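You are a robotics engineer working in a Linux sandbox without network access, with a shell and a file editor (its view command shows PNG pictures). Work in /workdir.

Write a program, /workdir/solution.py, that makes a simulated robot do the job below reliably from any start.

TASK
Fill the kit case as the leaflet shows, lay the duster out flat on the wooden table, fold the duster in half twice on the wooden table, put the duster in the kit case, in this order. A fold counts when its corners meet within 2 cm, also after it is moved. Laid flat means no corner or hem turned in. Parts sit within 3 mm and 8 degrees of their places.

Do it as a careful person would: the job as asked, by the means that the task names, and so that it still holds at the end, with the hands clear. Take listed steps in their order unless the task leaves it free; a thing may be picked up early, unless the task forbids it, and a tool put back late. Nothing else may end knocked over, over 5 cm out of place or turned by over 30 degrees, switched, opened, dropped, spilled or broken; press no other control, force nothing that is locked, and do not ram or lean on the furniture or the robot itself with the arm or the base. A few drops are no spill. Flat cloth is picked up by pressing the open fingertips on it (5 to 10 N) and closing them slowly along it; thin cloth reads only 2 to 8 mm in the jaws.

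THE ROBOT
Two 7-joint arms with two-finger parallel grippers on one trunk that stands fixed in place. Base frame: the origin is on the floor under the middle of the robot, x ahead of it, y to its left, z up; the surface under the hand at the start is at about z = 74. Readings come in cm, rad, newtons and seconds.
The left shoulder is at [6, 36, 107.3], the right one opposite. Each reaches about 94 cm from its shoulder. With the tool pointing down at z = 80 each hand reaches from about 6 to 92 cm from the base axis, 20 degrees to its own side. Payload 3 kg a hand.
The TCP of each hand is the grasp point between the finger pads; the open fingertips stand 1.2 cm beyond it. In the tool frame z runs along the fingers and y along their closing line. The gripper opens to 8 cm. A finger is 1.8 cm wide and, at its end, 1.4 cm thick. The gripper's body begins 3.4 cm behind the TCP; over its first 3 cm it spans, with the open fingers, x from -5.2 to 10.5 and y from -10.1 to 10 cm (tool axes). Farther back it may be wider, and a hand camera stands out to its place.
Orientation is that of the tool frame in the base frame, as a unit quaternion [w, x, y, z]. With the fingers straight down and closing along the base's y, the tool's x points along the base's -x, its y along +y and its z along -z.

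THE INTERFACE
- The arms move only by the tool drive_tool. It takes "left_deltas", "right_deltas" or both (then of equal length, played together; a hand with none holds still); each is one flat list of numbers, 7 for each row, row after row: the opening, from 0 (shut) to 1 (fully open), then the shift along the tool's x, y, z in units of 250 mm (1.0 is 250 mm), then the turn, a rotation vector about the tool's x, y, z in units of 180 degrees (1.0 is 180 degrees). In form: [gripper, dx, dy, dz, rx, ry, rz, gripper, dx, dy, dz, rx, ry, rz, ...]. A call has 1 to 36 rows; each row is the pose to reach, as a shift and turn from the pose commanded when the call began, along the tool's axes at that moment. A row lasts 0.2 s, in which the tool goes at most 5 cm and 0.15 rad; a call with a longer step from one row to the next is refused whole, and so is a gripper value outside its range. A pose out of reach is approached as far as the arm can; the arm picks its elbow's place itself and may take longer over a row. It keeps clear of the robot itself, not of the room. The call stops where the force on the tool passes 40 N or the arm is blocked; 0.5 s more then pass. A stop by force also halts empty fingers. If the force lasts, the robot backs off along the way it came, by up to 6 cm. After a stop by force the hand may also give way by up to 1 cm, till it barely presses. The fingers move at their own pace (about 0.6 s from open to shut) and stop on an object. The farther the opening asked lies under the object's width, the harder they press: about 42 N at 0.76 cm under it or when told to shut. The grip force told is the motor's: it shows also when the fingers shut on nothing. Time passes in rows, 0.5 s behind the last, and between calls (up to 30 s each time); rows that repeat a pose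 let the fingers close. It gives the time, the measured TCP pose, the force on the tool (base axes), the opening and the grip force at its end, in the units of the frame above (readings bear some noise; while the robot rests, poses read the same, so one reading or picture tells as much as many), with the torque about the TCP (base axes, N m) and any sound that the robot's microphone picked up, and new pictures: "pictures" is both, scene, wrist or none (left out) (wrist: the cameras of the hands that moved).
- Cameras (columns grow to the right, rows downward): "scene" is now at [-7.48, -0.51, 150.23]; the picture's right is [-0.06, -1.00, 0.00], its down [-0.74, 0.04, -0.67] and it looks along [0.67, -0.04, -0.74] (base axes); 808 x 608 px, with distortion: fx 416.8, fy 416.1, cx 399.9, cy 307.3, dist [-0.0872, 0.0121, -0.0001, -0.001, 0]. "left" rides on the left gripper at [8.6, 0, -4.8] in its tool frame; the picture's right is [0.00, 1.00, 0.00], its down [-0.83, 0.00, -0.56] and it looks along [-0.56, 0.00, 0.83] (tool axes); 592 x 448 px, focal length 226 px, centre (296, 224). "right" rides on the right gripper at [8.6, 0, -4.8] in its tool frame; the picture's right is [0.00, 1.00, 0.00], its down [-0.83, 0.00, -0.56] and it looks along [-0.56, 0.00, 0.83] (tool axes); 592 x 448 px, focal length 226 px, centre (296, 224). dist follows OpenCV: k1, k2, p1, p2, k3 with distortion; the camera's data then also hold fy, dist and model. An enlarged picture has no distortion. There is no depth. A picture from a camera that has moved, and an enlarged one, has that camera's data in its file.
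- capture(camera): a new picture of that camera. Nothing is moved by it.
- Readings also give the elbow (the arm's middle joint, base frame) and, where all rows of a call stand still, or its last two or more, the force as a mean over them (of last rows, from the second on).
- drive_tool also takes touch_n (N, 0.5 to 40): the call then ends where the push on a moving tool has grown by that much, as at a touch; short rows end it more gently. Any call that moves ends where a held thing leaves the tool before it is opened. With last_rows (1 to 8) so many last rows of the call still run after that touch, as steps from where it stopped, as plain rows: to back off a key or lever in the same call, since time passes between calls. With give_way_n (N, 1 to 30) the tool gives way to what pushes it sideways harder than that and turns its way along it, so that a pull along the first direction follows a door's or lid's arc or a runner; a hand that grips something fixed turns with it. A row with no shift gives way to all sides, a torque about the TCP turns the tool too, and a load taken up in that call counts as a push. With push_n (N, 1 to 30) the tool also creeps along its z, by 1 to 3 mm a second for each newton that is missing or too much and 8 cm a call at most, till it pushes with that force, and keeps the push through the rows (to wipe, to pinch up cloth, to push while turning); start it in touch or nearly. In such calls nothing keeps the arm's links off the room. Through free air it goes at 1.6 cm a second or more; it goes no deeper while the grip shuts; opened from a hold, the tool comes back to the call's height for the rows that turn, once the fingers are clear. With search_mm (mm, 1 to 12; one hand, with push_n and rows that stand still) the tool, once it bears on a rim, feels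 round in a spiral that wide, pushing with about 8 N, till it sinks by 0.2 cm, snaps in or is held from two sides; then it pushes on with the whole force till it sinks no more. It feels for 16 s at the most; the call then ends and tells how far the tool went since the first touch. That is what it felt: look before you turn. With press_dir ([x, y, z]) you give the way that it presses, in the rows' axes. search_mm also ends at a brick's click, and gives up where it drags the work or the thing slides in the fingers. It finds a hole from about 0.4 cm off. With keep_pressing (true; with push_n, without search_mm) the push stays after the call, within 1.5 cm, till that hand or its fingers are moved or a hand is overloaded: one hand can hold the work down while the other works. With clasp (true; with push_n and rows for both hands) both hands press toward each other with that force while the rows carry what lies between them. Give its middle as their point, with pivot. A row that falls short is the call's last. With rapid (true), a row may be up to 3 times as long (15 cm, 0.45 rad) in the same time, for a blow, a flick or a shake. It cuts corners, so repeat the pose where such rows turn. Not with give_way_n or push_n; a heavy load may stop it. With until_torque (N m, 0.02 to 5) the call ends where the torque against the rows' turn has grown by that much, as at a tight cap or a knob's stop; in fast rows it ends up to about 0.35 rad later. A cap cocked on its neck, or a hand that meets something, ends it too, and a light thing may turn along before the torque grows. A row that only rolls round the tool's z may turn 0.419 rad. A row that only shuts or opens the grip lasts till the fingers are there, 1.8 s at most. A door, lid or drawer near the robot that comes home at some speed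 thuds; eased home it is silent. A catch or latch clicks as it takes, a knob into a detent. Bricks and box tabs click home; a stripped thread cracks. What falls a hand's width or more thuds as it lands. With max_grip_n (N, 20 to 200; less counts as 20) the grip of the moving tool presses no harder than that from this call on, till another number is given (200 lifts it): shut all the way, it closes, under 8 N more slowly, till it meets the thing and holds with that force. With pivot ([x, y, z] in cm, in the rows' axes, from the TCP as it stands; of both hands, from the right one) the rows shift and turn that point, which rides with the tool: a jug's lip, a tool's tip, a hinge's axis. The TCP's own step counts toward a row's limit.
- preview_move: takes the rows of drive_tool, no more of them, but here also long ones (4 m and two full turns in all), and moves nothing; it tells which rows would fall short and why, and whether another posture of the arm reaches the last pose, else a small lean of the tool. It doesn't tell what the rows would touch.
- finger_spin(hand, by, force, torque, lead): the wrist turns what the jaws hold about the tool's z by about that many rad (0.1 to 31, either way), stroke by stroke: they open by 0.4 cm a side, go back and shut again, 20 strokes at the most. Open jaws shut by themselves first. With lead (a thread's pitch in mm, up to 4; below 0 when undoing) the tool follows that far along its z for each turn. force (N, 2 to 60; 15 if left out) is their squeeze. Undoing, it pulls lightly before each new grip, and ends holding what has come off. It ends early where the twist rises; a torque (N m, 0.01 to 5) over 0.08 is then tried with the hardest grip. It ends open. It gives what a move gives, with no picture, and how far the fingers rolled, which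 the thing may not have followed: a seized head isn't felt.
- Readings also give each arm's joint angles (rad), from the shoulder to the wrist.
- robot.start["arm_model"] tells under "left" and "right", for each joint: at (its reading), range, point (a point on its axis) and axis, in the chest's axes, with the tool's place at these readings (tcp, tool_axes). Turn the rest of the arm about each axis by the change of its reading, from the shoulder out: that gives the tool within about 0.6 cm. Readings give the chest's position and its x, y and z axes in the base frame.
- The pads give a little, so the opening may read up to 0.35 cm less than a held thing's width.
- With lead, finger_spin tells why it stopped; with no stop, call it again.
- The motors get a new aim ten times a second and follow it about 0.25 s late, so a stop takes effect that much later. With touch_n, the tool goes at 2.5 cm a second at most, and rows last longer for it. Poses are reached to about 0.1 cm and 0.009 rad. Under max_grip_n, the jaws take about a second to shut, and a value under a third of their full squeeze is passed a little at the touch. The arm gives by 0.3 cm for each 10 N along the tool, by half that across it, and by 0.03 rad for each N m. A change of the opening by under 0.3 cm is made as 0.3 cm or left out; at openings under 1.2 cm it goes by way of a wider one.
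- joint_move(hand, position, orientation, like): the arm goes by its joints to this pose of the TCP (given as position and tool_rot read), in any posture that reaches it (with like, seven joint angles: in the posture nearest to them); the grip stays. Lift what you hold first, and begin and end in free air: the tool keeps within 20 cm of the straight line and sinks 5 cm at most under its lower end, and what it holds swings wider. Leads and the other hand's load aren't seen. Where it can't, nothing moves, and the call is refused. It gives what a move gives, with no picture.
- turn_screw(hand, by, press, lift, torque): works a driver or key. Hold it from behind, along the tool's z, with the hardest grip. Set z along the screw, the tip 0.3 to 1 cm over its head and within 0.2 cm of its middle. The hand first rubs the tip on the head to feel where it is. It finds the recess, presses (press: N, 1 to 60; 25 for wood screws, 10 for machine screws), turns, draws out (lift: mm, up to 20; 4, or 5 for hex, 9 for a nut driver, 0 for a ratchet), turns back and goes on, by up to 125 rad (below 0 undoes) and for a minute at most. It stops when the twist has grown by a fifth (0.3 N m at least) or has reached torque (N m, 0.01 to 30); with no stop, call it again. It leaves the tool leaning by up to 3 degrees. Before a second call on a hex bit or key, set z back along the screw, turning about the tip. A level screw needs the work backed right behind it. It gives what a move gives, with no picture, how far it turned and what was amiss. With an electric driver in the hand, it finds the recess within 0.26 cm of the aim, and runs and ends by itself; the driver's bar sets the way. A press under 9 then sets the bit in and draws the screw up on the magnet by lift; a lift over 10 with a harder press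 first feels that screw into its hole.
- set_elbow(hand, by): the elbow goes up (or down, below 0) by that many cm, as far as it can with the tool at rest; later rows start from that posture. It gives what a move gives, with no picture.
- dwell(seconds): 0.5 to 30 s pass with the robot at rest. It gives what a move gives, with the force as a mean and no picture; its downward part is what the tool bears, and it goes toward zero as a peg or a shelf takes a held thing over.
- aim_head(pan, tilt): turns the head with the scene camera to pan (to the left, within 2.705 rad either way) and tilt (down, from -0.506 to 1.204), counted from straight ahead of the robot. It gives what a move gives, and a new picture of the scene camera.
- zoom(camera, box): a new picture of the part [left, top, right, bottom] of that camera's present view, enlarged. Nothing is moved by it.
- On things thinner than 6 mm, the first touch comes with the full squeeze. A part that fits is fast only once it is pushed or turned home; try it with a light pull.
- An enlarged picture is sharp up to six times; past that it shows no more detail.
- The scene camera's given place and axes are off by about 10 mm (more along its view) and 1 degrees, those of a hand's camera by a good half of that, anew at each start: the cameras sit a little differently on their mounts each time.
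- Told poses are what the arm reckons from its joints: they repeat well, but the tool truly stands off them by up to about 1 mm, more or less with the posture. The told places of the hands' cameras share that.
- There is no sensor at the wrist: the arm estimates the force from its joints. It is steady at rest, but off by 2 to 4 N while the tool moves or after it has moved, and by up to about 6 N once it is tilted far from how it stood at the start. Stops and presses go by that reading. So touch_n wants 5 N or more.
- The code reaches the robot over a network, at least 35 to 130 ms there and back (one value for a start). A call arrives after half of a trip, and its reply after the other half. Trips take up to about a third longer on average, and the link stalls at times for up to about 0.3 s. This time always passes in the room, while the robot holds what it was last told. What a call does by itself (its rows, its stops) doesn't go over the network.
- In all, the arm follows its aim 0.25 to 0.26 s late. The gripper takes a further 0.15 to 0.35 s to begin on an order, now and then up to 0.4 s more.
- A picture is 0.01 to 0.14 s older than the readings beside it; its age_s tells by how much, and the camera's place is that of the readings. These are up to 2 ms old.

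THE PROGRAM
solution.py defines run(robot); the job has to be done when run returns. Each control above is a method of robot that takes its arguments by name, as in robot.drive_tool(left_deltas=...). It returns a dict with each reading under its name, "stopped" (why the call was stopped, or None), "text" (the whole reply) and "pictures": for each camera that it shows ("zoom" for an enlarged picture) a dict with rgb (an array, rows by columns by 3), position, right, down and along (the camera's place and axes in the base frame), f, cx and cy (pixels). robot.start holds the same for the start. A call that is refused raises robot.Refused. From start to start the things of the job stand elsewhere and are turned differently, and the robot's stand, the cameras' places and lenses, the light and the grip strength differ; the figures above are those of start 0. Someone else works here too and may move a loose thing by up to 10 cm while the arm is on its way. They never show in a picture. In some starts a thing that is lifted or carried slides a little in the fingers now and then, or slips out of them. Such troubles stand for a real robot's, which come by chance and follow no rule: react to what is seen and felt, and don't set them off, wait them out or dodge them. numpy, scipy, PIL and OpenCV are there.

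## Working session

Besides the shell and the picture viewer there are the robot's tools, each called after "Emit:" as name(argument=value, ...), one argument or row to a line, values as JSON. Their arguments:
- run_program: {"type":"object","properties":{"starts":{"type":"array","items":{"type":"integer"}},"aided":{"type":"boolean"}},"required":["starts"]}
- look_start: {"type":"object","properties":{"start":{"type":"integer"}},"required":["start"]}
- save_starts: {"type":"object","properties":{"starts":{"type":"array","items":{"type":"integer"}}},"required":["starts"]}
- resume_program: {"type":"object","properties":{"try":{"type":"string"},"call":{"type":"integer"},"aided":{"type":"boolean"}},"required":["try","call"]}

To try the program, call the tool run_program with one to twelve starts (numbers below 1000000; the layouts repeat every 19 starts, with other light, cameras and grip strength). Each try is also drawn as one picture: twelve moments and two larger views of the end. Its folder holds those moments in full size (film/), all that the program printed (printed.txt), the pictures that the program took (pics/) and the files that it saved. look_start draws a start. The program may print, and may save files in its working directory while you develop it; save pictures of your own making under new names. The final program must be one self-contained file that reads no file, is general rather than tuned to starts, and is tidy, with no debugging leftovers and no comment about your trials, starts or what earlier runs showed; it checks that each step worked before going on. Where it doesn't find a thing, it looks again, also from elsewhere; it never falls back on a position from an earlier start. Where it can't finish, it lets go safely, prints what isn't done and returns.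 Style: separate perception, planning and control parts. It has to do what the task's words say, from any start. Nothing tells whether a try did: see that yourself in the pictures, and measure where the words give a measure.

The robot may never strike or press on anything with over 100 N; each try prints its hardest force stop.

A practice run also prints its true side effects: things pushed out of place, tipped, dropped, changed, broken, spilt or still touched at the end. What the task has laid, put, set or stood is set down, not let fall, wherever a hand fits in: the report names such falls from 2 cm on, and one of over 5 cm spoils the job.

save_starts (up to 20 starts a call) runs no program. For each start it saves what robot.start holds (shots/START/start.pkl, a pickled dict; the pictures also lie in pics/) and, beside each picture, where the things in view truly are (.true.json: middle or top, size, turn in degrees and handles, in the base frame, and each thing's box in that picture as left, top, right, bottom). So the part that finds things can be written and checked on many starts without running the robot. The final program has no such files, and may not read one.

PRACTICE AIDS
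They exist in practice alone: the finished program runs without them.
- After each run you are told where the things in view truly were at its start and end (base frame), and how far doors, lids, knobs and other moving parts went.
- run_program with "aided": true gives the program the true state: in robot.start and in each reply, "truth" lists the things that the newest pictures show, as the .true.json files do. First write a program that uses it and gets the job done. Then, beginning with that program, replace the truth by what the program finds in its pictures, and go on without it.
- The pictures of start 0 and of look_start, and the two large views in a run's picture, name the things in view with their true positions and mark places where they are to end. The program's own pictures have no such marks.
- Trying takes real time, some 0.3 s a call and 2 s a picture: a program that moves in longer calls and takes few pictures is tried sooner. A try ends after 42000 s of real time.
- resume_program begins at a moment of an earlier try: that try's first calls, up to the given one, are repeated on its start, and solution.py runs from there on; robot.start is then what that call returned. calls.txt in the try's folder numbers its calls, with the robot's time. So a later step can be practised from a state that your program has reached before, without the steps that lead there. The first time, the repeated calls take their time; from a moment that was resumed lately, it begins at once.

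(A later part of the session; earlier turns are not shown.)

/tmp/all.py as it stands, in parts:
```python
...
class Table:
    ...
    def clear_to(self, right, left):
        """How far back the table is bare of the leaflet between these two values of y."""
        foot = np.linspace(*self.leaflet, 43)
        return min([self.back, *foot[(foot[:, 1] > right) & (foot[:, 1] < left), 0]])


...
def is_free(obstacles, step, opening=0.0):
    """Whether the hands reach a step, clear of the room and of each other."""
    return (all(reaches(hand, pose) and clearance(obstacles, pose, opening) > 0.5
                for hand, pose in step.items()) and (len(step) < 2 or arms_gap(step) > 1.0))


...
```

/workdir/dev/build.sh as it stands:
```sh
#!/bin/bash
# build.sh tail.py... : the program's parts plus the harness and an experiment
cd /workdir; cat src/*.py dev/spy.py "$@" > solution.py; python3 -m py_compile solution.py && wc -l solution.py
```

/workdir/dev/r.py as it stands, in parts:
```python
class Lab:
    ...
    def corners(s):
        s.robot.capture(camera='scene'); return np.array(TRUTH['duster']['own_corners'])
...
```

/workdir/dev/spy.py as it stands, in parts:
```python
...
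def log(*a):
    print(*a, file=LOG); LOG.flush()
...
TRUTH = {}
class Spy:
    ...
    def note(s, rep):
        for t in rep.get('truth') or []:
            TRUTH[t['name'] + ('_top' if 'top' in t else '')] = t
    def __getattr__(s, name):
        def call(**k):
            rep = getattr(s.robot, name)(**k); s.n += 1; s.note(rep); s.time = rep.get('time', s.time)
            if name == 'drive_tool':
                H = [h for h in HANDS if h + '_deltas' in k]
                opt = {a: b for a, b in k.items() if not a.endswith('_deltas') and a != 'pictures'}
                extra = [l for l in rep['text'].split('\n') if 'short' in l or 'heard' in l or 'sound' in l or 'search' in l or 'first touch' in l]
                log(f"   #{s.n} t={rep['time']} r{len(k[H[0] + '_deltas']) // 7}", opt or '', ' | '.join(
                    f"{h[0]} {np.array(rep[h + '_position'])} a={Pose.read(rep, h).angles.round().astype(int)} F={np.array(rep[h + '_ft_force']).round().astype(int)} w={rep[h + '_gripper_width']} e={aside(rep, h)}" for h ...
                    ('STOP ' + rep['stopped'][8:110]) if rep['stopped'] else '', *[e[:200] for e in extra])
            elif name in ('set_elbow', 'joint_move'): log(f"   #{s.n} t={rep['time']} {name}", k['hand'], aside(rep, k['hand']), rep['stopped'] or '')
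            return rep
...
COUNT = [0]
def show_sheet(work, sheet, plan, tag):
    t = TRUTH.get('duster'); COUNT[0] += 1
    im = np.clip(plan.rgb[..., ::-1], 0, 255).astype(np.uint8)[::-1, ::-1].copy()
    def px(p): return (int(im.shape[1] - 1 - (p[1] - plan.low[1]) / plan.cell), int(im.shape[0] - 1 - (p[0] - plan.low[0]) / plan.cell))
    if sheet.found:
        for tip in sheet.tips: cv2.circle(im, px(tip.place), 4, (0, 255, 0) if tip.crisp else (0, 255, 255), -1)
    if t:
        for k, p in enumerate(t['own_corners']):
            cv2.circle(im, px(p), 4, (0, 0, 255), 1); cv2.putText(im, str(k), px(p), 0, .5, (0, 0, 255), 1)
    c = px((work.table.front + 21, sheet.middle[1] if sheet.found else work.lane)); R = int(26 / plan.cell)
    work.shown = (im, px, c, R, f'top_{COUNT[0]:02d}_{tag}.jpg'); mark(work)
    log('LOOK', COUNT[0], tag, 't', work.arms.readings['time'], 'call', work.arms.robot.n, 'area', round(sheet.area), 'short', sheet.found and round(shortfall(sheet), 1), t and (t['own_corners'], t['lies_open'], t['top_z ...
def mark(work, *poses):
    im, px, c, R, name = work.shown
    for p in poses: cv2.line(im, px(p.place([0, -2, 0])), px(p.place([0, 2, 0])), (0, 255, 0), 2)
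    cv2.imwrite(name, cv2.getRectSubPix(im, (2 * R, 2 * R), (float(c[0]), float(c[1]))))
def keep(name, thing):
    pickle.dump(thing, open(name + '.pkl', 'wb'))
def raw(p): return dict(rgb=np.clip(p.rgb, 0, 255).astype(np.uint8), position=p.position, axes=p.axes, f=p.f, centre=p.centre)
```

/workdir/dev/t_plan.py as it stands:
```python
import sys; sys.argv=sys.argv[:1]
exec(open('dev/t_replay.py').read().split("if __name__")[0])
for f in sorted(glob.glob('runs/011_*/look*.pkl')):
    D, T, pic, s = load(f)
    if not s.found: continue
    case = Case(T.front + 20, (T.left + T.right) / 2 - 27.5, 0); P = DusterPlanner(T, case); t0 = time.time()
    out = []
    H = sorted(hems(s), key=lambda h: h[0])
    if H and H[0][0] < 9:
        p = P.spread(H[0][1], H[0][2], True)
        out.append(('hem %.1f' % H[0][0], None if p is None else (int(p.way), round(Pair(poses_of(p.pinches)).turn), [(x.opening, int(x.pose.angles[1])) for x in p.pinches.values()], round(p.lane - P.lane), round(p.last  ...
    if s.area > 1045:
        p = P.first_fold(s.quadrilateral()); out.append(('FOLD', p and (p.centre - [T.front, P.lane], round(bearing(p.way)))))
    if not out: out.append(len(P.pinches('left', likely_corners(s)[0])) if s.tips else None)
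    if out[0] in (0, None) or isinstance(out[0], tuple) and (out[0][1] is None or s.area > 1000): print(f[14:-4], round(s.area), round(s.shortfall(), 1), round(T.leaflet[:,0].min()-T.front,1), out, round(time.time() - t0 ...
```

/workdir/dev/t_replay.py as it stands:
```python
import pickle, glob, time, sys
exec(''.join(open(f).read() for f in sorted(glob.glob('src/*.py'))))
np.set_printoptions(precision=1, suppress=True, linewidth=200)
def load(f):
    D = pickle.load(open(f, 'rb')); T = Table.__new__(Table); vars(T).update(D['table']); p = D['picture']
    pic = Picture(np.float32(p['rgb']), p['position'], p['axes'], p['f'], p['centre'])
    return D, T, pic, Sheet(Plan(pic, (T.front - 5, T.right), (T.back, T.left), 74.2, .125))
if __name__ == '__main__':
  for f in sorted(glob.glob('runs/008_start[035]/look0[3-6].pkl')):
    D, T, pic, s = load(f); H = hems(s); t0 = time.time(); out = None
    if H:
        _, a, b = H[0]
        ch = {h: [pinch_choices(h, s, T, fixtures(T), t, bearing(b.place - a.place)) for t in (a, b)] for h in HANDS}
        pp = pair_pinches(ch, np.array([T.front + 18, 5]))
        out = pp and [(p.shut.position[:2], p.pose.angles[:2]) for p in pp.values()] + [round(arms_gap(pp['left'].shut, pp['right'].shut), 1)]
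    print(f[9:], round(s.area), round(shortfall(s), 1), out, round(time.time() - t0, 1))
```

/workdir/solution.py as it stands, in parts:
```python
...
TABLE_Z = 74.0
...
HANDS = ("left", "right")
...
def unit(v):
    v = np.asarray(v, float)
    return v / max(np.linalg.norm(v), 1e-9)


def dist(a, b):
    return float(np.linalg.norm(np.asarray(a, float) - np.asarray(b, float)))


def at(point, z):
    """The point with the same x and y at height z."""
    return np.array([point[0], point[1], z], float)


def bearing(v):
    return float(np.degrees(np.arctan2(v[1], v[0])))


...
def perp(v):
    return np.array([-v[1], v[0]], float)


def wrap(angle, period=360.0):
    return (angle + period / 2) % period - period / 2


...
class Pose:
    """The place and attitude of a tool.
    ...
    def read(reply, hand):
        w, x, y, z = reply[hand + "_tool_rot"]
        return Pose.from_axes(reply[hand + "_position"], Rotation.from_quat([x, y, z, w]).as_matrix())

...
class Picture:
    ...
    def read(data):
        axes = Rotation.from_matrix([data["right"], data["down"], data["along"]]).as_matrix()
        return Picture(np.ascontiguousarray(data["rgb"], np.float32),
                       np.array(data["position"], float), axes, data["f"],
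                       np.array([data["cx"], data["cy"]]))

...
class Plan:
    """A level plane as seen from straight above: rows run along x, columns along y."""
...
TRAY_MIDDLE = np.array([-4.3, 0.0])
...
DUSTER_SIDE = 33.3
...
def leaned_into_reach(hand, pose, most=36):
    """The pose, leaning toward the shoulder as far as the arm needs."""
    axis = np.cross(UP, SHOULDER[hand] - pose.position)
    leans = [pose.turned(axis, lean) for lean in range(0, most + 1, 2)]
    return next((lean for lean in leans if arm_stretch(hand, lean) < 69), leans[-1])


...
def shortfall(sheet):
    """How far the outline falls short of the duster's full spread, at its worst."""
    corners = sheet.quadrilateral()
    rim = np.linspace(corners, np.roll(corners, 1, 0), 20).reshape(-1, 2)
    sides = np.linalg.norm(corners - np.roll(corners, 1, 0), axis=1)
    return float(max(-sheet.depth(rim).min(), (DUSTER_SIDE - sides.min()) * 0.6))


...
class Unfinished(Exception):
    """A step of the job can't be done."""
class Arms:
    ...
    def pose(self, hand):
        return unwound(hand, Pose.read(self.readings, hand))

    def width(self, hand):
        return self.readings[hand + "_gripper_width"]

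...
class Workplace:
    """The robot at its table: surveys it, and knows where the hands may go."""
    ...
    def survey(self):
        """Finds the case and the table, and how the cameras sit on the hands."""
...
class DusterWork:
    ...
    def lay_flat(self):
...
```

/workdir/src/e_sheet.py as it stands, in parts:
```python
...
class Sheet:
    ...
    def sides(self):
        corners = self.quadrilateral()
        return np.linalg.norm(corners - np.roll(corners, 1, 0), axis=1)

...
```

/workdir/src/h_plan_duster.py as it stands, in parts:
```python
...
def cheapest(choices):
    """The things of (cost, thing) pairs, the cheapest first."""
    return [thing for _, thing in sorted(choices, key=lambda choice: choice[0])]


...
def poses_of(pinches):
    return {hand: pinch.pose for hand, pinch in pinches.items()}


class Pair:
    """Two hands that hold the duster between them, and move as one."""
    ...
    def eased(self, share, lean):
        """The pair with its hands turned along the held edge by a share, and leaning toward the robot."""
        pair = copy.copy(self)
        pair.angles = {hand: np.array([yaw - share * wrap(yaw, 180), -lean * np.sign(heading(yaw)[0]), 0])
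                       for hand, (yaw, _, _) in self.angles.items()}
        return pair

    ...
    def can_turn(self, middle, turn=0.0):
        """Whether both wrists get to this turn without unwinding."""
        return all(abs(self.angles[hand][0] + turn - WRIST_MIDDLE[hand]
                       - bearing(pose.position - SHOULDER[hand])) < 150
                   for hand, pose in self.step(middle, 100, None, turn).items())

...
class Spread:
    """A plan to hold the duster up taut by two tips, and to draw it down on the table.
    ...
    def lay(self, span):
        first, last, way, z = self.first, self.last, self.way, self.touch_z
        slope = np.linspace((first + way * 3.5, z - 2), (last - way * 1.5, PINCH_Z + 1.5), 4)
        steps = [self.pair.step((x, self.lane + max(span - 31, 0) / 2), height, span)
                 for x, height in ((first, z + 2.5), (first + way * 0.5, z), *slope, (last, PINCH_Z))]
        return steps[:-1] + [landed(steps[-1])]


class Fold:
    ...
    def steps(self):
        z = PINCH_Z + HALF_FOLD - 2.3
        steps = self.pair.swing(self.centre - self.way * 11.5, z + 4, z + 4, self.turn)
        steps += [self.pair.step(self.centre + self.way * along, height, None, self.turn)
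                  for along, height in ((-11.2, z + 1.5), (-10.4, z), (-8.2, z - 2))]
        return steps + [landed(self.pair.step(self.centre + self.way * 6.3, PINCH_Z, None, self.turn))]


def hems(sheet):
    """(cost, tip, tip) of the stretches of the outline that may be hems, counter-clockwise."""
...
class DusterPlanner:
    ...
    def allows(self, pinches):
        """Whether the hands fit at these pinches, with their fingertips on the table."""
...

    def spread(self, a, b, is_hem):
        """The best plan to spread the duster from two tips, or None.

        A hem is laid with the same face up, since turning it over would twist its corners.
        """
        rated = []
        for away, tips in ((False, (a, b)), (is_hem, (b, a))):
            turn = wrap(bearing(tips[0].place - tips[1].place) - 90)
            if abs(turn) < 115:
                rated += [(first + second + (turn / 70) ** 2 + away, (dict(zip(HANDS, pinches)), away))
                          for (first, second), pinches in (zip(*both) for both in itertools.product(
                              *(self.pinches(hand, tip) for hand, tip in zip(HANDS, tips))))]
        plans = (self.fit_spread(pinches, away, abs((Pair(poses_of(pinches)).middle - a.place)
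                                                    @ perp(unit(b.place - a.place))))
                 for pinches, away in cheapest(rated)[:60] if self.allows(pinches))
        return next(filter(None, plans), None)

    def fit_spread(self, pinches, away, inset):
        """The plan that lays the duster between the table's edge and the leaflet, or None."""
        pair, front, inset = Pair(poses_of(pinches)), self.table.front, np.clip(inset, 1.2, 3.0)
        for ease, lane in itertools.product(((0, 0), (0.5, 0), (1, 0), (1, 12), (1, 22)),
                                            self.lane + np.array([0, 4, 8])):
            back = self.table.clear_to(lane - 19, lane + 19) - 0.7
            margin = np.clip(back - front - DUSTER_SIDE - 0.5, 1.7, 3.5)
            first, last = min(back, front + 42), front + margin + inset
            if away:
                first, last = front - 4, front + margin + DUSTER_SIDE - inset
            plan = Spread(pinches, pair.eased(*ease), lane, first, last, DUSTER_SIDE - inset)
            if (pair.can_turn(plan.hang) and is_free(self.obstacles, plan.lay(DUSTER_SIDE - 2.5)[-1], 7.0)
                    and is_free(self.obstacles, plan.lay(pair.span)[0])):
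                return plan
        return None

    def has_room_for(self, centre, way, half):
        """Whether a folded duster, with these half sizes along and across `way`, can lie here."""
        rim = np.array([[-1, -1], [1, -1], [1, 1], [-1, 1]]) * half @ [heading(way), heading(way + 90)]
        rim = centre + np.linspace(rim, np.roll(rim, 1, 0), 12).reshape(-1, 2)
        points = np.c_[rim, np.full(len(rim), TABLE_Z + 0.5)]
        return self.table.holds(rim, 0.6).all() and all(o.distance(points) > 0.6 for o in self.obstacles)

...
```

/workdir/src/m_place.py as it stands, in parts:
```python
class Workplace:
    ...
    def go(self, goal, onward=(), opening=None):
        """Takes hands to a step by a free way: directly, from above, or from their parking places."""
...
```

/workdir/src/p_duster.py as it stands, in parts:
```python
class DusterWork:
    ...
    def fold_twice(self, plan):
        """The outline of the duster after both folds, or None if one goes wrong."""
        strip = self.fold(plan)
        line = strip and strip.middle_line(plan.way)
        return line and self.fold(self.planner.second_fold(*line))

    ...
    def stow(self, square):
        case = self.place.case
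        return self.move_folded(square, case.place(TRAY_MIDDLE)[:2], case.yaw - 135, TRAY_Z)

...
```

```bash
cd /workdir && python3 - <<'E'
p='/workdir/src/h_plan_duster.py'; s=open(p).read()
a=s.index("        rated = []\n        for away, tips in"); b=s.index("    def fit_spread(")
s=s[:a]+'''        rated = []
        for away, tips in ((False, (a, b)), (is_hem, (b, a))):
            turn = wrap(bearing(tips[0].place - tips[1].place) - 90)
            choices = (self.pinches(hand, tip) if abs(turn) < 115 else [] for hand, tip in zip(HANDS, tips))
            for (first, left), (second, right) in itertools.product(*choices):
                askew = sum(abs(wrap(pinch.pose.yaw - turn)) for pinch in (left, right))
                rated.append((first + second + (turn / 70) ** 2 + askew / 120 + 3 * away,
                              ({"left": left, "right": right}, away)))
        across = perp(unit(b.place - a.place))
        plans = (self.fit_spread(pinches, away, abs((Pair(poses_of(pinches)).middle - a.place) @ across))
                 for pinches, away in cheapest(rated) if self.allows(pinches))
        return next(filter(None, itertools.islice(plans, 12)), None)

'''+s[b:]
s=s.replace('''            if (pair.can_turn(plan.hang) and is_free(self.obstacles, plan.lay(DUSTER_SIDE - 2.5)[-1], 7.0)
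                    and is_free(self.obstacles, plan.lay(pair.span)[0])):
''','''            steps = plan.lay(DUSTER_SIDE - 2.5)
            if pair.can_turn(plan.hang) and all(is_free(self.obstacles, steps[k], 7.0) for k in (-1, 0)):
''')
open(p,'w').write(s)
E
python3 dev/t_plan.py 2>&1 | grep None | cut -c1-220
cat > dev/work.py <<'E'
def mismatch():
    c = np.array(TRUTH['duster']['own_corners'])[:, :2]
    return np.array([[dist(a, b) for b in c] for a in c])[np.triu_indices(4, 1)].round(1)
def variant_rng(robot):
    return np.random.default_rng(int(robot.start['pictures']['scene']['rgb'][::37, ::41].astype(int).sum()))
class Logged(DusterWork):
    tag = 'x'
    def sheet_in(s, picture, z=TABLE_Z + 0.2, threshold=0.2):
        s.pictures = getattr(s, 'pictures', [])[-1:] + [picture]
        return super().sheet_in(picture, z, threshold)
    def look(s):
        sheet = super().look(); t = s.table
        show_sheet(s, sheet, Plan(s.pictures[0], (t.front - 5, t.right), (t.back, t.left), 74.2, .125), s.tag)
        keep(f'look{COUNT[0]:02d}', dict(picture=raw(s.pictures[1]), truth=TRUTH.get('duster'), table=vars(s.table), tag=s.tag, case=(*s.place.case.middle, s.place.case.yaw)))
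        if s.tag in ('fold', 'moved'): log('FOLDED', s.tag, sheet.sides(), round(sheet.area), TRUTH.get('duster') and mismatch())
        else: log('  hems', [(round(float(c), 1), a.place.round(1).tolist(), b.place.round(1).tolist()) for c, a, b in sorted(hems(sheet), key=lambda h: h[0])[:3]])
        return sheet
    def pinch(s, pinches, push):
        mark(s, *[p.pose for p in pinches.values()]); super().pinch(pinches, push)
        log('PINCH', s.tag, push, {h: s.arms.width(h) for h in pinches}, [(p.opening, p.pose.angles.round().astype(int).tolist()) for p in pinches.values()])
    def drag_out(s, tips, deeper):
        s.tag = 'deep' if deeper else 'drag'; return super().drag_out(tips, deeper)
    def spread(s, plan):
        s.tag = 'toward' if plan.way < 0 else 'away'; return super().spread(plan)
    def fold(s, plan):
        s.tag = 'fold'; log('PLAN fold', plan and (plan.centre, plan.way)); return super().fold(plan)
    def move_folded(s, *a):
        s.tag = 'moved'; return super().move_folded(*a)
    def carry(s, steps, pace):
        ok = super().carry(steps, pace)
        if not ok: log('CARRYFAIL')
        return ok
E
python3 - <<'E'
p='/workdir/dev/spy.py'; s=open(p).read()
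s=s.replace("round(shortfall(sheet), 1)","round(sheet.shortfall(), 1)").replace("else work.lane","else work.planner.lane")
s=s.replace("rep = getattr(s.robot, name)(**k); s.n += 1; s.note(rep); s.time = rep.get('time', s.time)\n","""try: rep = getattr(s.robot, name)(**k)
            except s.Refused as e: log('   REFUSED', name, str(e)[:200]); raise
            s.n += 1; s.note(rep); s.time = rep.get('time', s.time)
            if name == 'preview_move' and 'fall short' in rep['text']: log('   PREVIEW', rep['text'][:260].replace('\\n', ' '))
""")
open(p,'w').write(s)
E
cat > dev/d1.py <<'E'
def tray_look(work, tag):
    case = work.place.case; c = case.place(TRAY_MIDDLE)
    work.place.go({'right': leaned_into_reach('right', Pose((c[0] - 2, c[1], 102), 0, 25))}, opening=8)
    pic = work.eyes.look('right'); keep('tray', dict(picture=raw(pic), truth=TRUTH.get('duster'), case=(*case.middle, case.yaw)))
    plan = Plan(pic, c[:2] - 26, c[:2] + 26, 75, .125); cv2.imwrite('top_99_tray.jpg', np.uint8(np.clip(plan.rgb[::-1, ::-1, ::-1], 0, 255)))
    if TRUTH.get('duster'): log('FOLDED tray', mismatch(), (np.array(TRUTH['duster']['own_corners']) - at(c, 74)).round(1).tolist(), TRUTH['duster']['top_z'])
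class Trial(Logged):
    def run(s):
        for _ in range(2):
            square = s.fold_twice(s.lay_flat())
            if not square: continue
            if s.move_folded(square, np.array([s.table.front + 19, s.planner.lane + 3]), -135, TABLE_Z):
                square = s.look()
                if s.stow(square): return tray_look(s, 'tray')
    def look(s):
        if s.arms.readings['time'] > 640: raise Unfinished('time')
        return super().look()
def run(robot):
    robot = Spy(robot)
    try:
        place = Workplace(robot); place.survey(); log('SURVEY', robot.time); Trial(place).run(); print('done')
    except Unfinished as e: print('unfinished', e)
    except Exception: log(traceback.format_exc()); print('crashed')
E
dev/build.sh dev/work.py dev/d1.py; python3 -m pyflakes solution.py 2>/dev/null | head
```

```text
1/look13 719 5.1 38.2 [('hem -5.1', None)] 0.5
18/look09 1088 0.6 38.2 [('hem -11.2', None), ('FOLD', (array([19.5,  6. ]), 140))] 0.4
2/look13 872 4.3 36.6 [('hem -0.4', None)] 0.9
2/look14 874 4.2 36.6 [('hem -0.6', None)] 0.9
2/look15 874 4.2 36.6 [('hem -0.6', None)] 1.1
2/look16 811 6.2 36.6 [('hem -5.2', None)] 0.5
3/look06 581 10.8 37.1 [('hem -3.1', None)] 1.1
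3/look09 901 3.8 37.1 [('hem -6.8', None)] 0.4
3/look10 713 5.5 37.1 [('hem -2.5', None)] 0.4
4/look12 871 4.8 37.3 [('hem -5.7', None)] 1.0
4/look13 629 5.9 37.3 [('hem -1.1', None)] 1.2
1574 solution.py
```

```bash
cd /workdir && python3 - <<'E'
p='/workdir/src/h_plan_duster.py'; s=open(p).read()
a=s.index("    def spread(self, a, b, is_hem)"); b=s.index("    def has_room_for(")
s=s[:a]+'''    def spread(self, a, b, is_hem):
        """The best plan to spread the duster from two tips, or None.

        A hem is laid with the same face up if that can be done, since turning it over twists its corners.
        """
        rated = []
        for behind, tips in ((False, (a, b)), (True, (b, a))):
            turn = wrap(bearing(tips[0].place - tips[1].place) - 90)
            choices = (self.pinches(hand, tip) if abs(turn) < 115 else [] for hand, tip in zip(HANDS, tips))
            for (first, left), (second, right) in itertools.product(*choices):
                askew = sum(abs(wrap(pinch.pose.yaw - turn)) for pinch in (left, right))
                rated.append((first + second + (turn / 70) ** 2 + askew / 120 + 3 * (behind and is_hem),
                              ({"left": left, "right": right}, behind and is_hem)))
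        middle, across = (self.table.front + 14, self.lane + 4), perp(unit(b.place - a.place))
        options = list(itertools.islice(
            ((pinches, away) for pinches, away in cheapest(rated)
             if Pair(poses_of(pinches)).can_turn(middle) and self.allows(pinches)), 10))
        plans = (self.fit_spread(pinches, away, abs((Pair(poses_of(pinches)).middle - a.place) @ across))
                 for pinches, away in options + [(pinches, False) for pinches, away in options[:3] if away])
        return next(filter(None, plans), None)

    def fit_spread(self, pinches, away, inset):
        """The plan that lays the duster between the table's edge and the leaflet, or None."""
        pair, front, inset = Pair(poses_of(pinches)), self.table.front, np.clip(inset, 1.2, 3.0)
        for ease, lane in itertools.product(((0, 0), (0.5, 0), (1, 0), (1, 12), (1, 22)),
                                            self.lane + np.array([0, 4, 8])):
            back = self.table.clear_to(lane - 19, lane + 19) - 0.7
            margin = np.clip(back - front - DUSTER_SIDE - 0.5, 1.7, 3.5)
            first, last = min(back, front + 42), front + margin + inset
            if away:
                first, last = front - 4, front + margin + DUSTER_SIDE - inset
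            plan = Spread(pinches, pair.eased(*ease), lane, first, last, DUSTER_SIDE - inset)
            steps = plan.lay(DUSTER_SIDE - 2.5)
            if all(is_free(self.obstacles, steps[k], 7.0) for k in (-1, 0)):
                return plan
        return None

'''+s[b:]
open(p,'w').write(s)
E
python3 dev/t_plan.py 2>&1 | grep None | cut -c1-220; dev/build.sh dev/work.py dev/d1.py
```

```text
1/look13 719 5.1 38.2 [('hem -5.1', None)] 0.4
18/look09 1088 0.6 38.2 [('hem -11.2', None), ('FOLD', (array([19.5,  6. ]), 140))] 0.3
2/look16 811 6.2 36.6 [('hem -5.2', None)] 0.4
3/look09 901 3.8 37.1 [('hem -6.8', None)] 0.5
3/look10 713 5.5 37.1 [('hem -2.5', None)] 0.4
1577 solution.py
```

Emit:
run_program(
  starts=[0,1,2,3,4,5,6,7,13,15,17,18],
  aided=true,
)

```text
start 0: the program ran to its end; ended at 653 s after 322 calls; force stops 2, the hardest at 40 N; side effects: none; picture: runs/019_start0/film.png
truly, at the start (base frame, cm): contact fluid bottle middle [50.6, -56.9, 78.3], turned -3.0 degrees; swab tube middle [69.2, -50.6, 78.3], turned 2.0 degrees; polish tin middle [42.2, -56.1, 76.8], turned 97.0 degrees; dust brush middle [64.4, -53.1, 77.8], turned -86.0 degrees; cleaning cartridge middle [83.7, -44.5, 77.3], turned -151.0 degrees; duster middle [63.3, 26.4, 76.1], its own corners [[58.1, 19.7, 74.2], [51.3, 28.1, 74.8], [67.1, 22.5, 79.4], [64.8, 20.5, 74.1]], 21% lying open; wooden table top [70.0, -6.5, 74.0], turned 90.0 degrees; kit case top [50.7, -34.0, 74.4], turned 90.0 degrees; leaflet middle [87.5, -15.6, 87.3], turned -93.0 degrees; kit case middle [55.0, -34.0, 76.0], turned -90.0 degrees
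truly, at the end (base frame, cm): contact fluid bottle middle [50.6, -56.9, 78.3], turned -3.0 degrees; swab tube middle [69.2, -50.6, 78.3], turned 2.0 degrees; polish tin middle [42.2, -56.1, 76.8], turned 97.0 degrees; dust brush middle [64.4, -53.1, 77.8], turned -86.0 degrees; cleaning cartridge middle [83.7, -44.5, 77.3], turned -151.0 degrees; duster middle [40.0, -0.4, 75.1], its own corners [[38.2, -5.7, 74.1], [44.6, -17.1, 74.1], [50.8, 9.7, 74.6], [37.5, 14.4, 77.8]], 35% lying open; wooden table top [70.0, -6.5, 74.0], turned 90.0 degrees; kit case top [50.7, -34.0, 74.4], turned 90.0 degrees; kit case middle [55.0, -34.0, 76.0], turned -90.0 degrees; grey supply plug middle [56.0, 60.9, 74.6], turned 180.0 degrees
unfinished time

start 1: the program ran to its end; ended at 642 s after 316 calls; force stops 9, the hardest at 40 N; side effects: none; picture: runs/019_start1/film.png
truly, at the start (base frame, cm): contact fluid bottle middle [61.5, -61.2, 78.3], turned -57.0 degrees; swab tube middle [52.5, -67.8, 78.3], turned -130.0 degrees; polish tin middle [45.0, -66.7, 76.8], turned 165.0 degrees; dust brush middle [52.0, -62.2, 77.8], turned -112.0 degrees; cleaning cartridge middle [63.4, -66.7, 77.3], turned -12.0 degrees; duster middle [62.5, 19.4, 76.2], its own corners [[62.4, 13.8, 74.1], [51.6, 16.0, 74.1], [65.2, 17.0, 79.5], [71.6, 14.5, 74.1]], 21% lying open; wooden table top [70.0, -16.5, 74.0], turned 90.0 degrees; kit case top [50.7, -44.0, 74.4], turned 90.0 degrees
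truly, at the end (base frame, cm): contact fluid bottle middle [61.5, -61.2, 78.3], turned -57.0 degrees; swab tube middle [52.5, -67.8, 78.3], turned -130.0 degrees; polish tin middle [45.0, -66.7, 76.8], turned 165.0 degrees; dust brush middle [52.0, -62.2, 77.8], turned -112.0 degrees; cleaning cartridge middle [63.4, -66.7, 77.3], turned -12.0 degrees; duster middle [54.8, 6.3, 74.5], its own corners [[50.5, -11.9, 74.5], [51.6, -11.3, 74.8], [71.2, 15.8, 74.3], [65.4, 17.5, 74.1]], 49% lying open; wooden table top [70.0, -16.5, 74.0], turned 90.0 degrees; kit case top [50.7, -44.0, 74.4], turned 90.0 degrees; grey supply plug middle [66.0, 48.9, 74.6], turned -180.0 degrees; grey supply plug middle [56.0, 50.9, 74.6], turned -180.0 degrees; white phono plug middle [61.0, 60.0, 74.6], turned -180.0 degrees; red phono plug middle [51.0, 64.0, 74.6], turned -180.0 degrees; yellow phono plug middle [71.0, 63.0, 74.6], turned -180.0 degrees
unfinished time

start 2: the program ran to its end; ended at 647 s after 330 calls; force stops 4, the hardest at 59 N; side effects: none; picture: runs/019_start2/film.png
truly, at the start (base frame, cm): contact fluid bottle middle [45.0, -57.0, 78.3], turned -132.0 degrees; swab tube middle [70.4, -60.9, 78.3], turned -67.0 degrees; polish tin middle [76.8, -51.9, 76.8], turned -117.0 degrees; dust brush middle [58.1, -61.4, 77.8], turned -55.0 degrees; cleaning cartridge middle [45.8, -64.0, 77.3], turned -150.0 degrees; duster middle [53.9, 13.9, 76.3], its own corners [[52.9, 7.3, 74.1], [42.3, 11.8, 74.1], [56.3, 11.0, 80.0], [65.8, 10.7, 74.1]], 21% lying open; wooden table top [65.0, -11.5, 74.0], turned 90.0 degrees; kit case top [45.7, -39.0, 74.4], turned 90.0 degrees; leaflet middle [78.6, -15.1, 87.3], turned -84.0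 degrees; kit case middle [50.0, -39.0, 76.0], turned -90.0 degrees
truly, at the end (base frame, cm): contact fluid bottle middle [45.0, -57.0, 78.3], turned -132.0 degrees; swab tube middle [70.4, -60.9, 78.3], turned -67.0 degrees; polish tin middle [76.8, -51.9, 76.8], turned -117.0 degrees; dust brush middle [58.1, -61.4, 77.8], turned -55.0 degrees; cleaning cartridge middle [45.8, -64.0, 77.3], turned -150.0 degrees; duster middle [48.9, -0.4, 74.2], its own corners [[32.3, -17.4, 74.1], [65.6, -16.6, 74.9], [64.9, 15.7, 74.1], [32.7, 16.2, 74.1]], 96% lying open; wooden table top [65.0, -11.5, 74.0], turned 90.0 degrees; kit case top [45.7, -39.0, 74.4], turned 90.0 degrees; leaflet middle [78.6, -15.1, 87.3], turned -84.0 degrees; kit case middle [50.0, -39.0, 76.0], turned -90.0 degrees; grey supply plug middle [61.0, 53.9, 74.6], turned -180.0 degrees; grey supply plug middle [51.0, 55.9, 74.6], turned -180.0 degrees
unfinished time

start 3: the program ran to its end; ended at 504 s after 262 calls; force stops 1, the hardest at 43 N; side effects: none; picture: runs/019_start3/film.png
truly, at the start (base frame, cm): contact fluid bottle middle [63.5, -51.5, 78.3], turned -150.0 degrees; swab tube middle [58.4, -43.5, 78.3], turned -45.0 degrees; polish tin middle [91.9, -31.8, 76.8], turned -74.0 degrees; dust brush middle [57.1, -49.9, 77.8], turned -62.0 degrees; cleaning cartridge middle [48.5, -53.0, 77.3], turned 149.0 degrees; duster middle [61.0, 26.1, 76.1], its own corners [[58.7, 19.7, 74.1], [49.6, 27.2, 74.1], [65.3, 23.2, 79.4], [67.6, 18.2, 74.1]], 22% lying open; wooden table top [75.0, -1.5, 74.0], turned 90.0 degrees; kit case top [55.7, -29.0, 74.4], turned 90.0 degrees; kit case middle [60.0, -29.0, 76.0], turned -90.0 degrees
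truly, at the end (base frame, cm): contact fluid bottle middle [63.5, -51.5, 78.3], turned -150.0 degrees; swab tube middle [58.4, -43.5, 78.3], turned -45.0 degrees; polish tin middle [91.9, -31.8, 76.8], turned -74.0 degrees; dust brush middle [57.1, -49.9, 77.8], turned -62.0 degrees; cleaning cartridge middle [48.5, -53.0, 77.3], turned 149.0 degrees; duster middle [55.0, -29.8, 76.2], its own corners [[45.7, -37.8, 75.3], [46.7, -34.9, 75.1], [46.9, -29.0, 74.5], [54.4, -32.2, 75.3]], 20% lying open; wooden table top [75.0, -1.5, 74.0], turned 90.0 degrees; kit case top [55.7, -29.0, 74.4], turned 90.0 degrees; kit case middle [60.0, -29.0, 76.0], turned -90.0 degrees
done

start 4: the program ran to its end; ended at 656 s after 338 calls; force stops 3, the hardest at 60 N; side effects: none; picture: runs/019_start4/film.png
truly, at the start (base frame, cm): contact fluid bottle middle [46.1, -61.3, 78.3], turned -86.0 degrees; swab tube middle [65.8, -58.1, 78.3], turned 113.0 degrees; polish tin middle [38.8, -61.4, 76.8], turned 128.0 degrees; dust brush middle [46.2, -54.9, 77.8], turned -90.0 degrees; cleaning cartridge middle [74.5, -60.2, 77.3], turned 81.0 degrees; duster middle [58.6, 15.0, 75.9], its own corners [[55.3, 8.7, 74.1], [46.8, 16.4, 74.7], [61.1, 11.7, 78.4], [67.6, 7.0, 74.5]], 22% lying open; wooden table top [65.0, -11.5, 74.0], turned 90.0 degrees; kit case top [45.7, -39.0, 74.4], turned 90.0 degrees; leaflet middle [77.6, -9.7, 87.3], turned -90.0 degrees; kit case middle [50.0, -39.0, 76.0], turned -90.0 degrees
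truly, at the end (base frame, cm): contact fluid bottle middle [46.1, -61.3, 78.3], turned -86.0 degrees; swab tube middle [65.8, -58.1, 78.3], turned 113.0 degrees; polish tin middle [38.8, -61.4, 76.8], turned 128.0 degrees; dust brush middle [46.2, -54.9, 77.8], turned -90.0 degrees; cleaning cartridge middle [74.5, -60.2, 77.3], turned 81.0 degrees; duster middle [35.7, -2.1, 75.0], its own corners [[41.0, 11.0, 74.1], [42.2, 11.5, 74.1], [39.2, -16.4, 74.1], [33.7, -15.3, 74.9]], 27% lying open; wooden table top [65.0, -11.5, 74.0], turned 90.0 degrees; kit case top [45.7, -39.0, 74.4], turned 90.0 degrees; kit case middle [50.0, -39.0, 76.0], turned -90.0 degrees; leaflet middle [77.6, -9.7, 87.3], turned -90.0 degrees
unfinished time

start 5: the program ran to its end; ended at 642 s after 325 calls; force stops 2, the hardest at 47 N; side effects: none; picture: runs/019_start5/film.png
truly, at the start (base frame, cm): contact fluid bottle middle [42.9, -75.0, 78.3], turned 29.0 degrees; swab tube middle [37.5, -67.2, 78.3], turned -101.0 degrees; polish tin middle [79.7, -67.6, 76.8], turned -94.0 degrees; dust brush middle [48.9, -69.4, 77.8], turned -101.0 degrees; cleaning cartridge middle [69.4, -71.5, 77.3], turned -70.0 degrees; duster middle [59.5, 15.6, 76.4], its own corners [[56.2, 10.4, 74.1], [48.2, 18.0, 74.1], [62.5, 12.9, 80.1], [63.0, 8.5, 74.1]], 20% lying open; wooden table top [65.0, -21.5, 74.0], turned 90.0 degrees; kit case top [45.7, -49.0, 74.4], turned 90.0 degrees
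truly, at the end (base frame, cm): contact fluid bottle middle [42.9, -75.0, 78.3], turned 29.0 degrees; swab tube middle [37.5, -67.2, 78.3], turned -101.0 degrees; polish tin middle [79.7, -67.6, 76.8], turned -94.0 degrees; dust brush middle [48.9, -69.4, 77.8], turned -101.0 degrees; cleaning cartridge middle [69.4, -71.5, 77.3], turned -70.0 degrees; duster middle [47.5, -42.7, 76.2], its own corners [[35.1, -60.0, 77.7], [50.9, -39.2, 75.0], [44.2, -24.7, 74.4], [50.3, -45.2, 74.5]], 32% lying open; wooden table top [65.0, -21.5, 74.0], turned 90.0 degrees; kit case top [45.7, -49.0, 74.4], turned 90.0 degrees; kit case middle [50.0, -49.0, 76.0], turned -90.0 degrees; grey supply plug middle [51.0, 45.9, 74.6], turned -180.0 degrees; red phono plug middle [46.0, 59.0, 74.6], turned -180.0 degrees; leaflet middle [82.2, -36.5, 87.3], turned -73.0 degrees
done

start 6: the program ran to its end; ended at 408 s after 220 calls; force stops 2, the hardest at 40 N; side effects: none; picture: runs/019_start6/film.png
truly, at the start (base frame, cm): contact fluid bottle middle [81.4, -53.9, 78.3], turned -150.0 degrees; swab tube middle [53.0, -52.8, 78.3], turned 63.0 degrees; polish tin middle [65.0, -51.5, 76.8], turned -90.0 degrees; dust brush middle [59.9, -44.9, 77.8], turned -106.0 degrees; cleaning cartridge middle [81.2, -42.0, 77.3], turned 61.0 degrees; duster middle [69.0, 32.7, 76.3], its own corners [[65.5, 28.8, 74.4], [56.9, 30.0, 74.6], [72.0, 30.8, 79.5], [80.8, 29.2, 74.1]], 22% lying open; wooden table top [75.0, -1.5, 74.0], turned 90.0 degrees; kit case top [55.7, -29.0, 74.4], turned 90.0 degrees; kit case middle [60.0, -29.0, 76.0], turned -90.0 degrees; leaflet middle [92.5, -11.2, 87.3], turned -92.0 degrees
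truly, at the end (base frame, cm): contact fluid bottle middle [81.4, -53.9, 78.3], turned -150.0 degrees; swab tube middle [53.0, -52.8, 78.3], turned 63.0 degrees; polish tin middle [65.0, -51.5, 76.8], turned -90.0 degrees; dust brush middle [59.9, -44.9, 77.8], turned -106.0 degrees; cleaning cartridge middle [81.2, -42.0, 77.3], turned 61.0 degrees; duster middle [53.7, -31.8, 76.3], its own corners [[47.5, -35.0, 74.5], [46.6, -36.5, 74.5], [49.5, -38.9, 74.5], [46.0, -37.9, 75.6]], 20% lying open; wooden table top [75.0, -1.5, 74.0], turned 90.0 degrees; kit case top [55.7, -29.0, 74.4], turned 90.0 degrees; kit case middle [60.0, -29.0, 76.0], turned -90.0 degrees
done

start 7: the program ran to its end; ended at 655 s after 371 calls; force stops 1, the hardest at 40 N; side effects: none; picture: runs/019_start7/film.png
truly, at the start (base frame, cm): contact fluid bottle middle [87.7, -38.9, 78.3], turned 146.0 degrees; swab tube middle [84.2, -49.2, 78.3], turned 1.0 degrees; polish tin middle [84.4, -56.4, 76.8], turned 124.0 degrees; dust brush middle [65.5, -50.1, 77.8], turned -85.0 degrees; cleaning cartridge middle [68.4, -58.9, 77.3], turned -150.0 degrees; duster middle [76.7, 29.7, 76.1], its own corners [[73.7, 25.4, 74.1], [65.5, 32.1, 74.1], [76.0, 27.1, 79.3], [83.0, 18.0, 74.1]], 24% lying open; wooden table top [80.0, -6.5, 74.0], turned 90.0 degrees; kit case top [60.7, -34.0, 74.4], turned 90.0 degrees; kit case middle [65.0, -34.0, 76.0], turned -90.0 degrees
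truly, at the end (base frame, cm): contact fluid bottle middle [87.7, -38.9, 78.3], turned 146.0 degrees; swab tube middle [84.2, -49.2, 78.3], turned 1.0 degrees; polish tin middle [84.4, -56.4, 76.8], turned 124.0 degrees; dust brush middle [65.5, -50.1, 77.8], turned -85.0 degrees; cleaning cartridge middle [68.4, -58.9, 77.3], turned -150.0 degrees; duster middle [66.9, 4.1, 74.3], its own corners [[84.5, 18.2, 74.6], [54.1, 20.7, 75.7], [49.6, -5.6, 74.3], [79.7, -7.2, 74.3]], 82% lying open; wooden table top [80.0, -6.5, 74.0], turned 90.0 degrees; kit case top [60.7, -34.0, 74.4], turned 90.0 degrees
unfinished time

start 13: the program ran to its end; ended at 666 s after 323 calls; force stops 3, the hardest at 40 N; side effects: none; picture: runs/019_start13/film.png
truly, at the start (base frame, cm): contact fluid bottle middle [56.4, -69.9, 78.3], turned -35.0 degrees; swab tube middle [41.7, -74.0, 78.3], turned 39.0 degrees; polish tin middle [66.4, -69.8, 76.8], turned 5.0 degrees; dust brush middle [45.2, -65.8, 77.8], turned -61.0 degrees; cleaning cartridge middle [70.7, -58.3, 77.3], turned -166.0 degrees; duster middle [56.8, 15.5, 76.3], its own corners [[53.4, 10.6, 74.1], [46.2, 12.2, 74.1], [60.5, 14.7, 79.9], [65.8, 11.9, 74.1]], 20% lying open; wooden table top [65.0, -21.5, 74.0], turned 90.0 degrees; kit case top [45.7, -49.0, 74.4], turned 90.0 degrees; kit case middle [50.0, -49.0, 76.0], turned -90.0 degrees; leaflet middle [82.1, -24.4, 87.3], turned -88.0 degrees
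truly, at the end (base frame, cm): contact fluid bottle middle [56.4, -69.9, 78.3], turned -35.0 degrees; polish tin middle [66.4, -69.8, 76.8], turned 5.0 degrees; cleaning cartridge middle [70.7, -58.3, 77.3], turned -166.0 degrees; duster middle [53.5, 8.3, 74.3], its own corners [[37.8, -8.9, 74.7], [64.8, -7.5, 74.1], [66.1, 23.9, 74.1], [38.3, 24.0, 75.1]], 85% lying open; wooden table top [65.0, -21.5, 74.0], turned 90.0 degrees; kit case top [45.7, -49.0, 74.4], turned 90.0 degrees; grey supply plug middle [61.0, 43.9, 74.6], turned -180.0 degrees; leaflet middle [82.1, -24.4, 87.3], turned -88.0 degrees; grey supply plug middle [51.0, 45.9, 74.6], turned -180.0 degrees; power unit middle [85.5, 50.0, 77.3], turned -90.0 degrees; white phono plug middle [56.0, 55.0, 74.6], turned -180.0 degrees; yellow phono plug middle [66.0, 58.0, 74.6], turned -180.0 degrees; red phono plug middle [46.0, 59.0, 74.6], turned -180.0 degrees; kit case middle [50.0, -49.0, 76.0], turned -90.0 degrees
unfinished time

start 15: the program ran to its end; ended at 404 s after 192 calls; force stops 2, the hardest at 40 N; side effects: none; picture: runs/019_start15/film.png
truly, at the start (base frame, cm): contact fluid bottle middle [69.9, -41.8, 78.3], turned 125.0 degrees; swab tube middle [64.2, -39.6, 78.3], turned 54.0 degrees; polish tin middle [51.5, -57.0, 76.8], turned -15.0 degrees; dust brush middle [43.1, -51.0, 77.8], turned -65.0 degrees; cleaning cartridge middle [33.4, -51.1, 77.3], turned -24.0 degrees; duster middle [54.4, 27.2, 76.1], its own corners [[51.0, 23.1, 74.1], [42.4, 29.6, 74.1], [59.0, 24.9, 78.6], [62.6, 19.3, 74.1]], 23% lying open; wooden table top [60.0, -6.5, 74.0], turned 90.0 degrees; kit case top [40.7, -34.0, 74.4], turned 90.0 degrees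; leaflet middle [75.6, -5.7, 87.3], turned -80.0 degrees; kit case middle [45.0, -34.0, 76.0], turned -90.0 degrees
truly, at the end (base frame, cm): contact fluid bottle middle [69.9, -41.8, 78.3], turned 125.0 degrees; swab tube middle [64.2, -39.6, 78.3], turned 54.0 degrees; polish tin middle [51.5, -57.0, 76.8], turned -15.0 degrees; dust brush middle [43.1, -51.0, 77.8], turned -65.0 degrees; cleaning cartridge middle [33.4, -51.1, 77.3], turned -24.0 degrees; duster middle [41.6, -32.2, 76.2], its own corners [[41.2, -41.7, 74.5], [41.2, -22.0, 74.1], [38.1, -41.1, 74.5], [32.5, -43.9, 75.1]], 27% lying open; wooden table top [60.0, -6.5, 74.0], turned 90.0 degrees; kit case top [40.7, -34.0, 74.4], turned 90.0 degrees; kit case middle [45.0, -34.0, 76.0], turned -90.0 degrees; grey supply plug middle [46.0, 60.9, 74.6], turned -180.0 degrees
done

start 17: the program ran to its end; ended at 428 s after 219 calls; force stops 0; side effects: none; picture: runs/019_start17/film.png
truly, at the start (base frame, cm): contact fluid bottle middle [73.6, -58.9, 78.3], turned -154.0 degrees; swab tube middle [33.0, -59.4, 78.3], turned 47.0 degrees; polish tin middle [33.5, -68.2, 76.8], turned 140.0 degrees; dust brush middle [49.1, -58.5, 77.8], turned -70.0 degrees; cleaning cartridge middle [65.1, -61.2, 77.3], turned -3.0 degrees; duster middle [48.2, 10.9, 76.3], its own corners [[45.2, 5.5, 74.1], [37.6, 14.9, 74.1], [50.2, 7.6, 79.2], [53.1, 1.0, 74.5]], 20% lying open; wooden table top [60.0, -16.5, 74.0], turned 90.0 degrees; kit case top [40.7, -44.0, 74.4], turned 90.0 degrees; kit case middle [45.0, -44.0, 76.0], turned -90.0 degrees; leaflet middle [78.8, -23.6, 87.3], turned -99.0 degrees
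truly, at the end (base frame, cm): contact fluid bottle middle [73.6, -58.9, 78.3], turned -154.0 degrees; swab tube middle [33.0, -59.4, 78.3], turned 47.0 degrees; polish tin middle [33.5, -68.2, 76.8], turned 140.0 degrees; dust brush middle [49.1, -58.5, 77.8], turned -70.0 degrees; cleaning cartridge middle [65.1, -61.2, 77.3], turned -3.0 degrees; duster middle [43.6, -39.3, 76.2], its own corners [[39.7, -29.2, 74.5], [37.3, -30.8, 74.9], [32.2, -51.2, 74.5], [34.0, -51.8, 74.7]], 27% lying open; wooden table top [60.0, -16.5, 74.0], turned 90.0 degrees; kit case top [40.7, -44.0, 74.4], turned 90.0 degrees; kit case middle [45.0, -44.0, 76.0], turned -90.0 degrees; grey supply plug middle [46.0, 50.9, 74.6], turned -180.0 degrees; grey supply plug middle [56.0, 48.9, 74.6], turned -180.0 degrees; red phono plug middle [41.0, 64.0, 74.6], turned -180.0 degrees; white phono plug middle [51.0, 60.0, 74.6], turned -180.0 degrees
done

start 18: the program ran to its end; ended at 606 s after 289 calls; force stops 2, the hardest at 40 N; side effects: none; picture: runs/019_start18/film.png
truly, at the start (base frame, cm): contact fluid bottle middle [49.8, -52.6, 78.3], turned 2.0 degrees; swab tube middle [55.3, -47.7, 78.3], turned -1.0 degrees; polish tin middle [65.5, -45.5, 76.8], turned -148.0 degrees; dust brush middle [71.5, -51.6, 77.8], turned -113.0 degrees; cleaning cartridge middle [43.4, -51.3, 77.3], turned 74.0 degrees; duster middle [71.9, 35.1, 76.4], its own corners [[70.0, 30.2, 74.4], [61.2, 33.1, 74.1], [71.1, 33.9, 79.6], [83.7, 32.9, 74.1]], 21% lying open; wooden table top [75.0, -1.5, 74.0], turned 90.0 degrees; kit case top [55.7, -29.0, 74.4], turned 90.0 degrees; kit case middle [60.0, -29.0, 76.0], turned -90.0 degrees
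truly, at the end (base frame, cm): contact fluid bottle middle [49.8, -52.6, 78.3], turned 2.0 degrees; swab tube middle [55.3, -47.7, 78.3], turned -1.0 degrees; polish tin middle [65.5, -45.5, 76.8], turned -148.0 degrees; dust brush middle [71.5, -51.6, 77.8], turned -113.0 degrees; cleaning cartridge middle [43.4, -51.3, 77.3], turned 74.0 degrees; duster middle [54.9, -29.7, 76.3], its own corners [[47.4, -36.2, 75.0], [48.4, -36.4, 74.7], [47.7, -37.3, 74.8], [50.1, -33.4, 74.5]], 18% lying open; wooden table top [75.0, -1.5, 74.0], turned 90.0 degrees; kit case top [55.7, -29.0, 74.4], turned 90.0 degrees; kit case middle [60.0, -29.0, 76.0], turned -90.0 degrees; leaflet middle [91.1, -15.2, 87.3], turned -100.0 degrees
done
```

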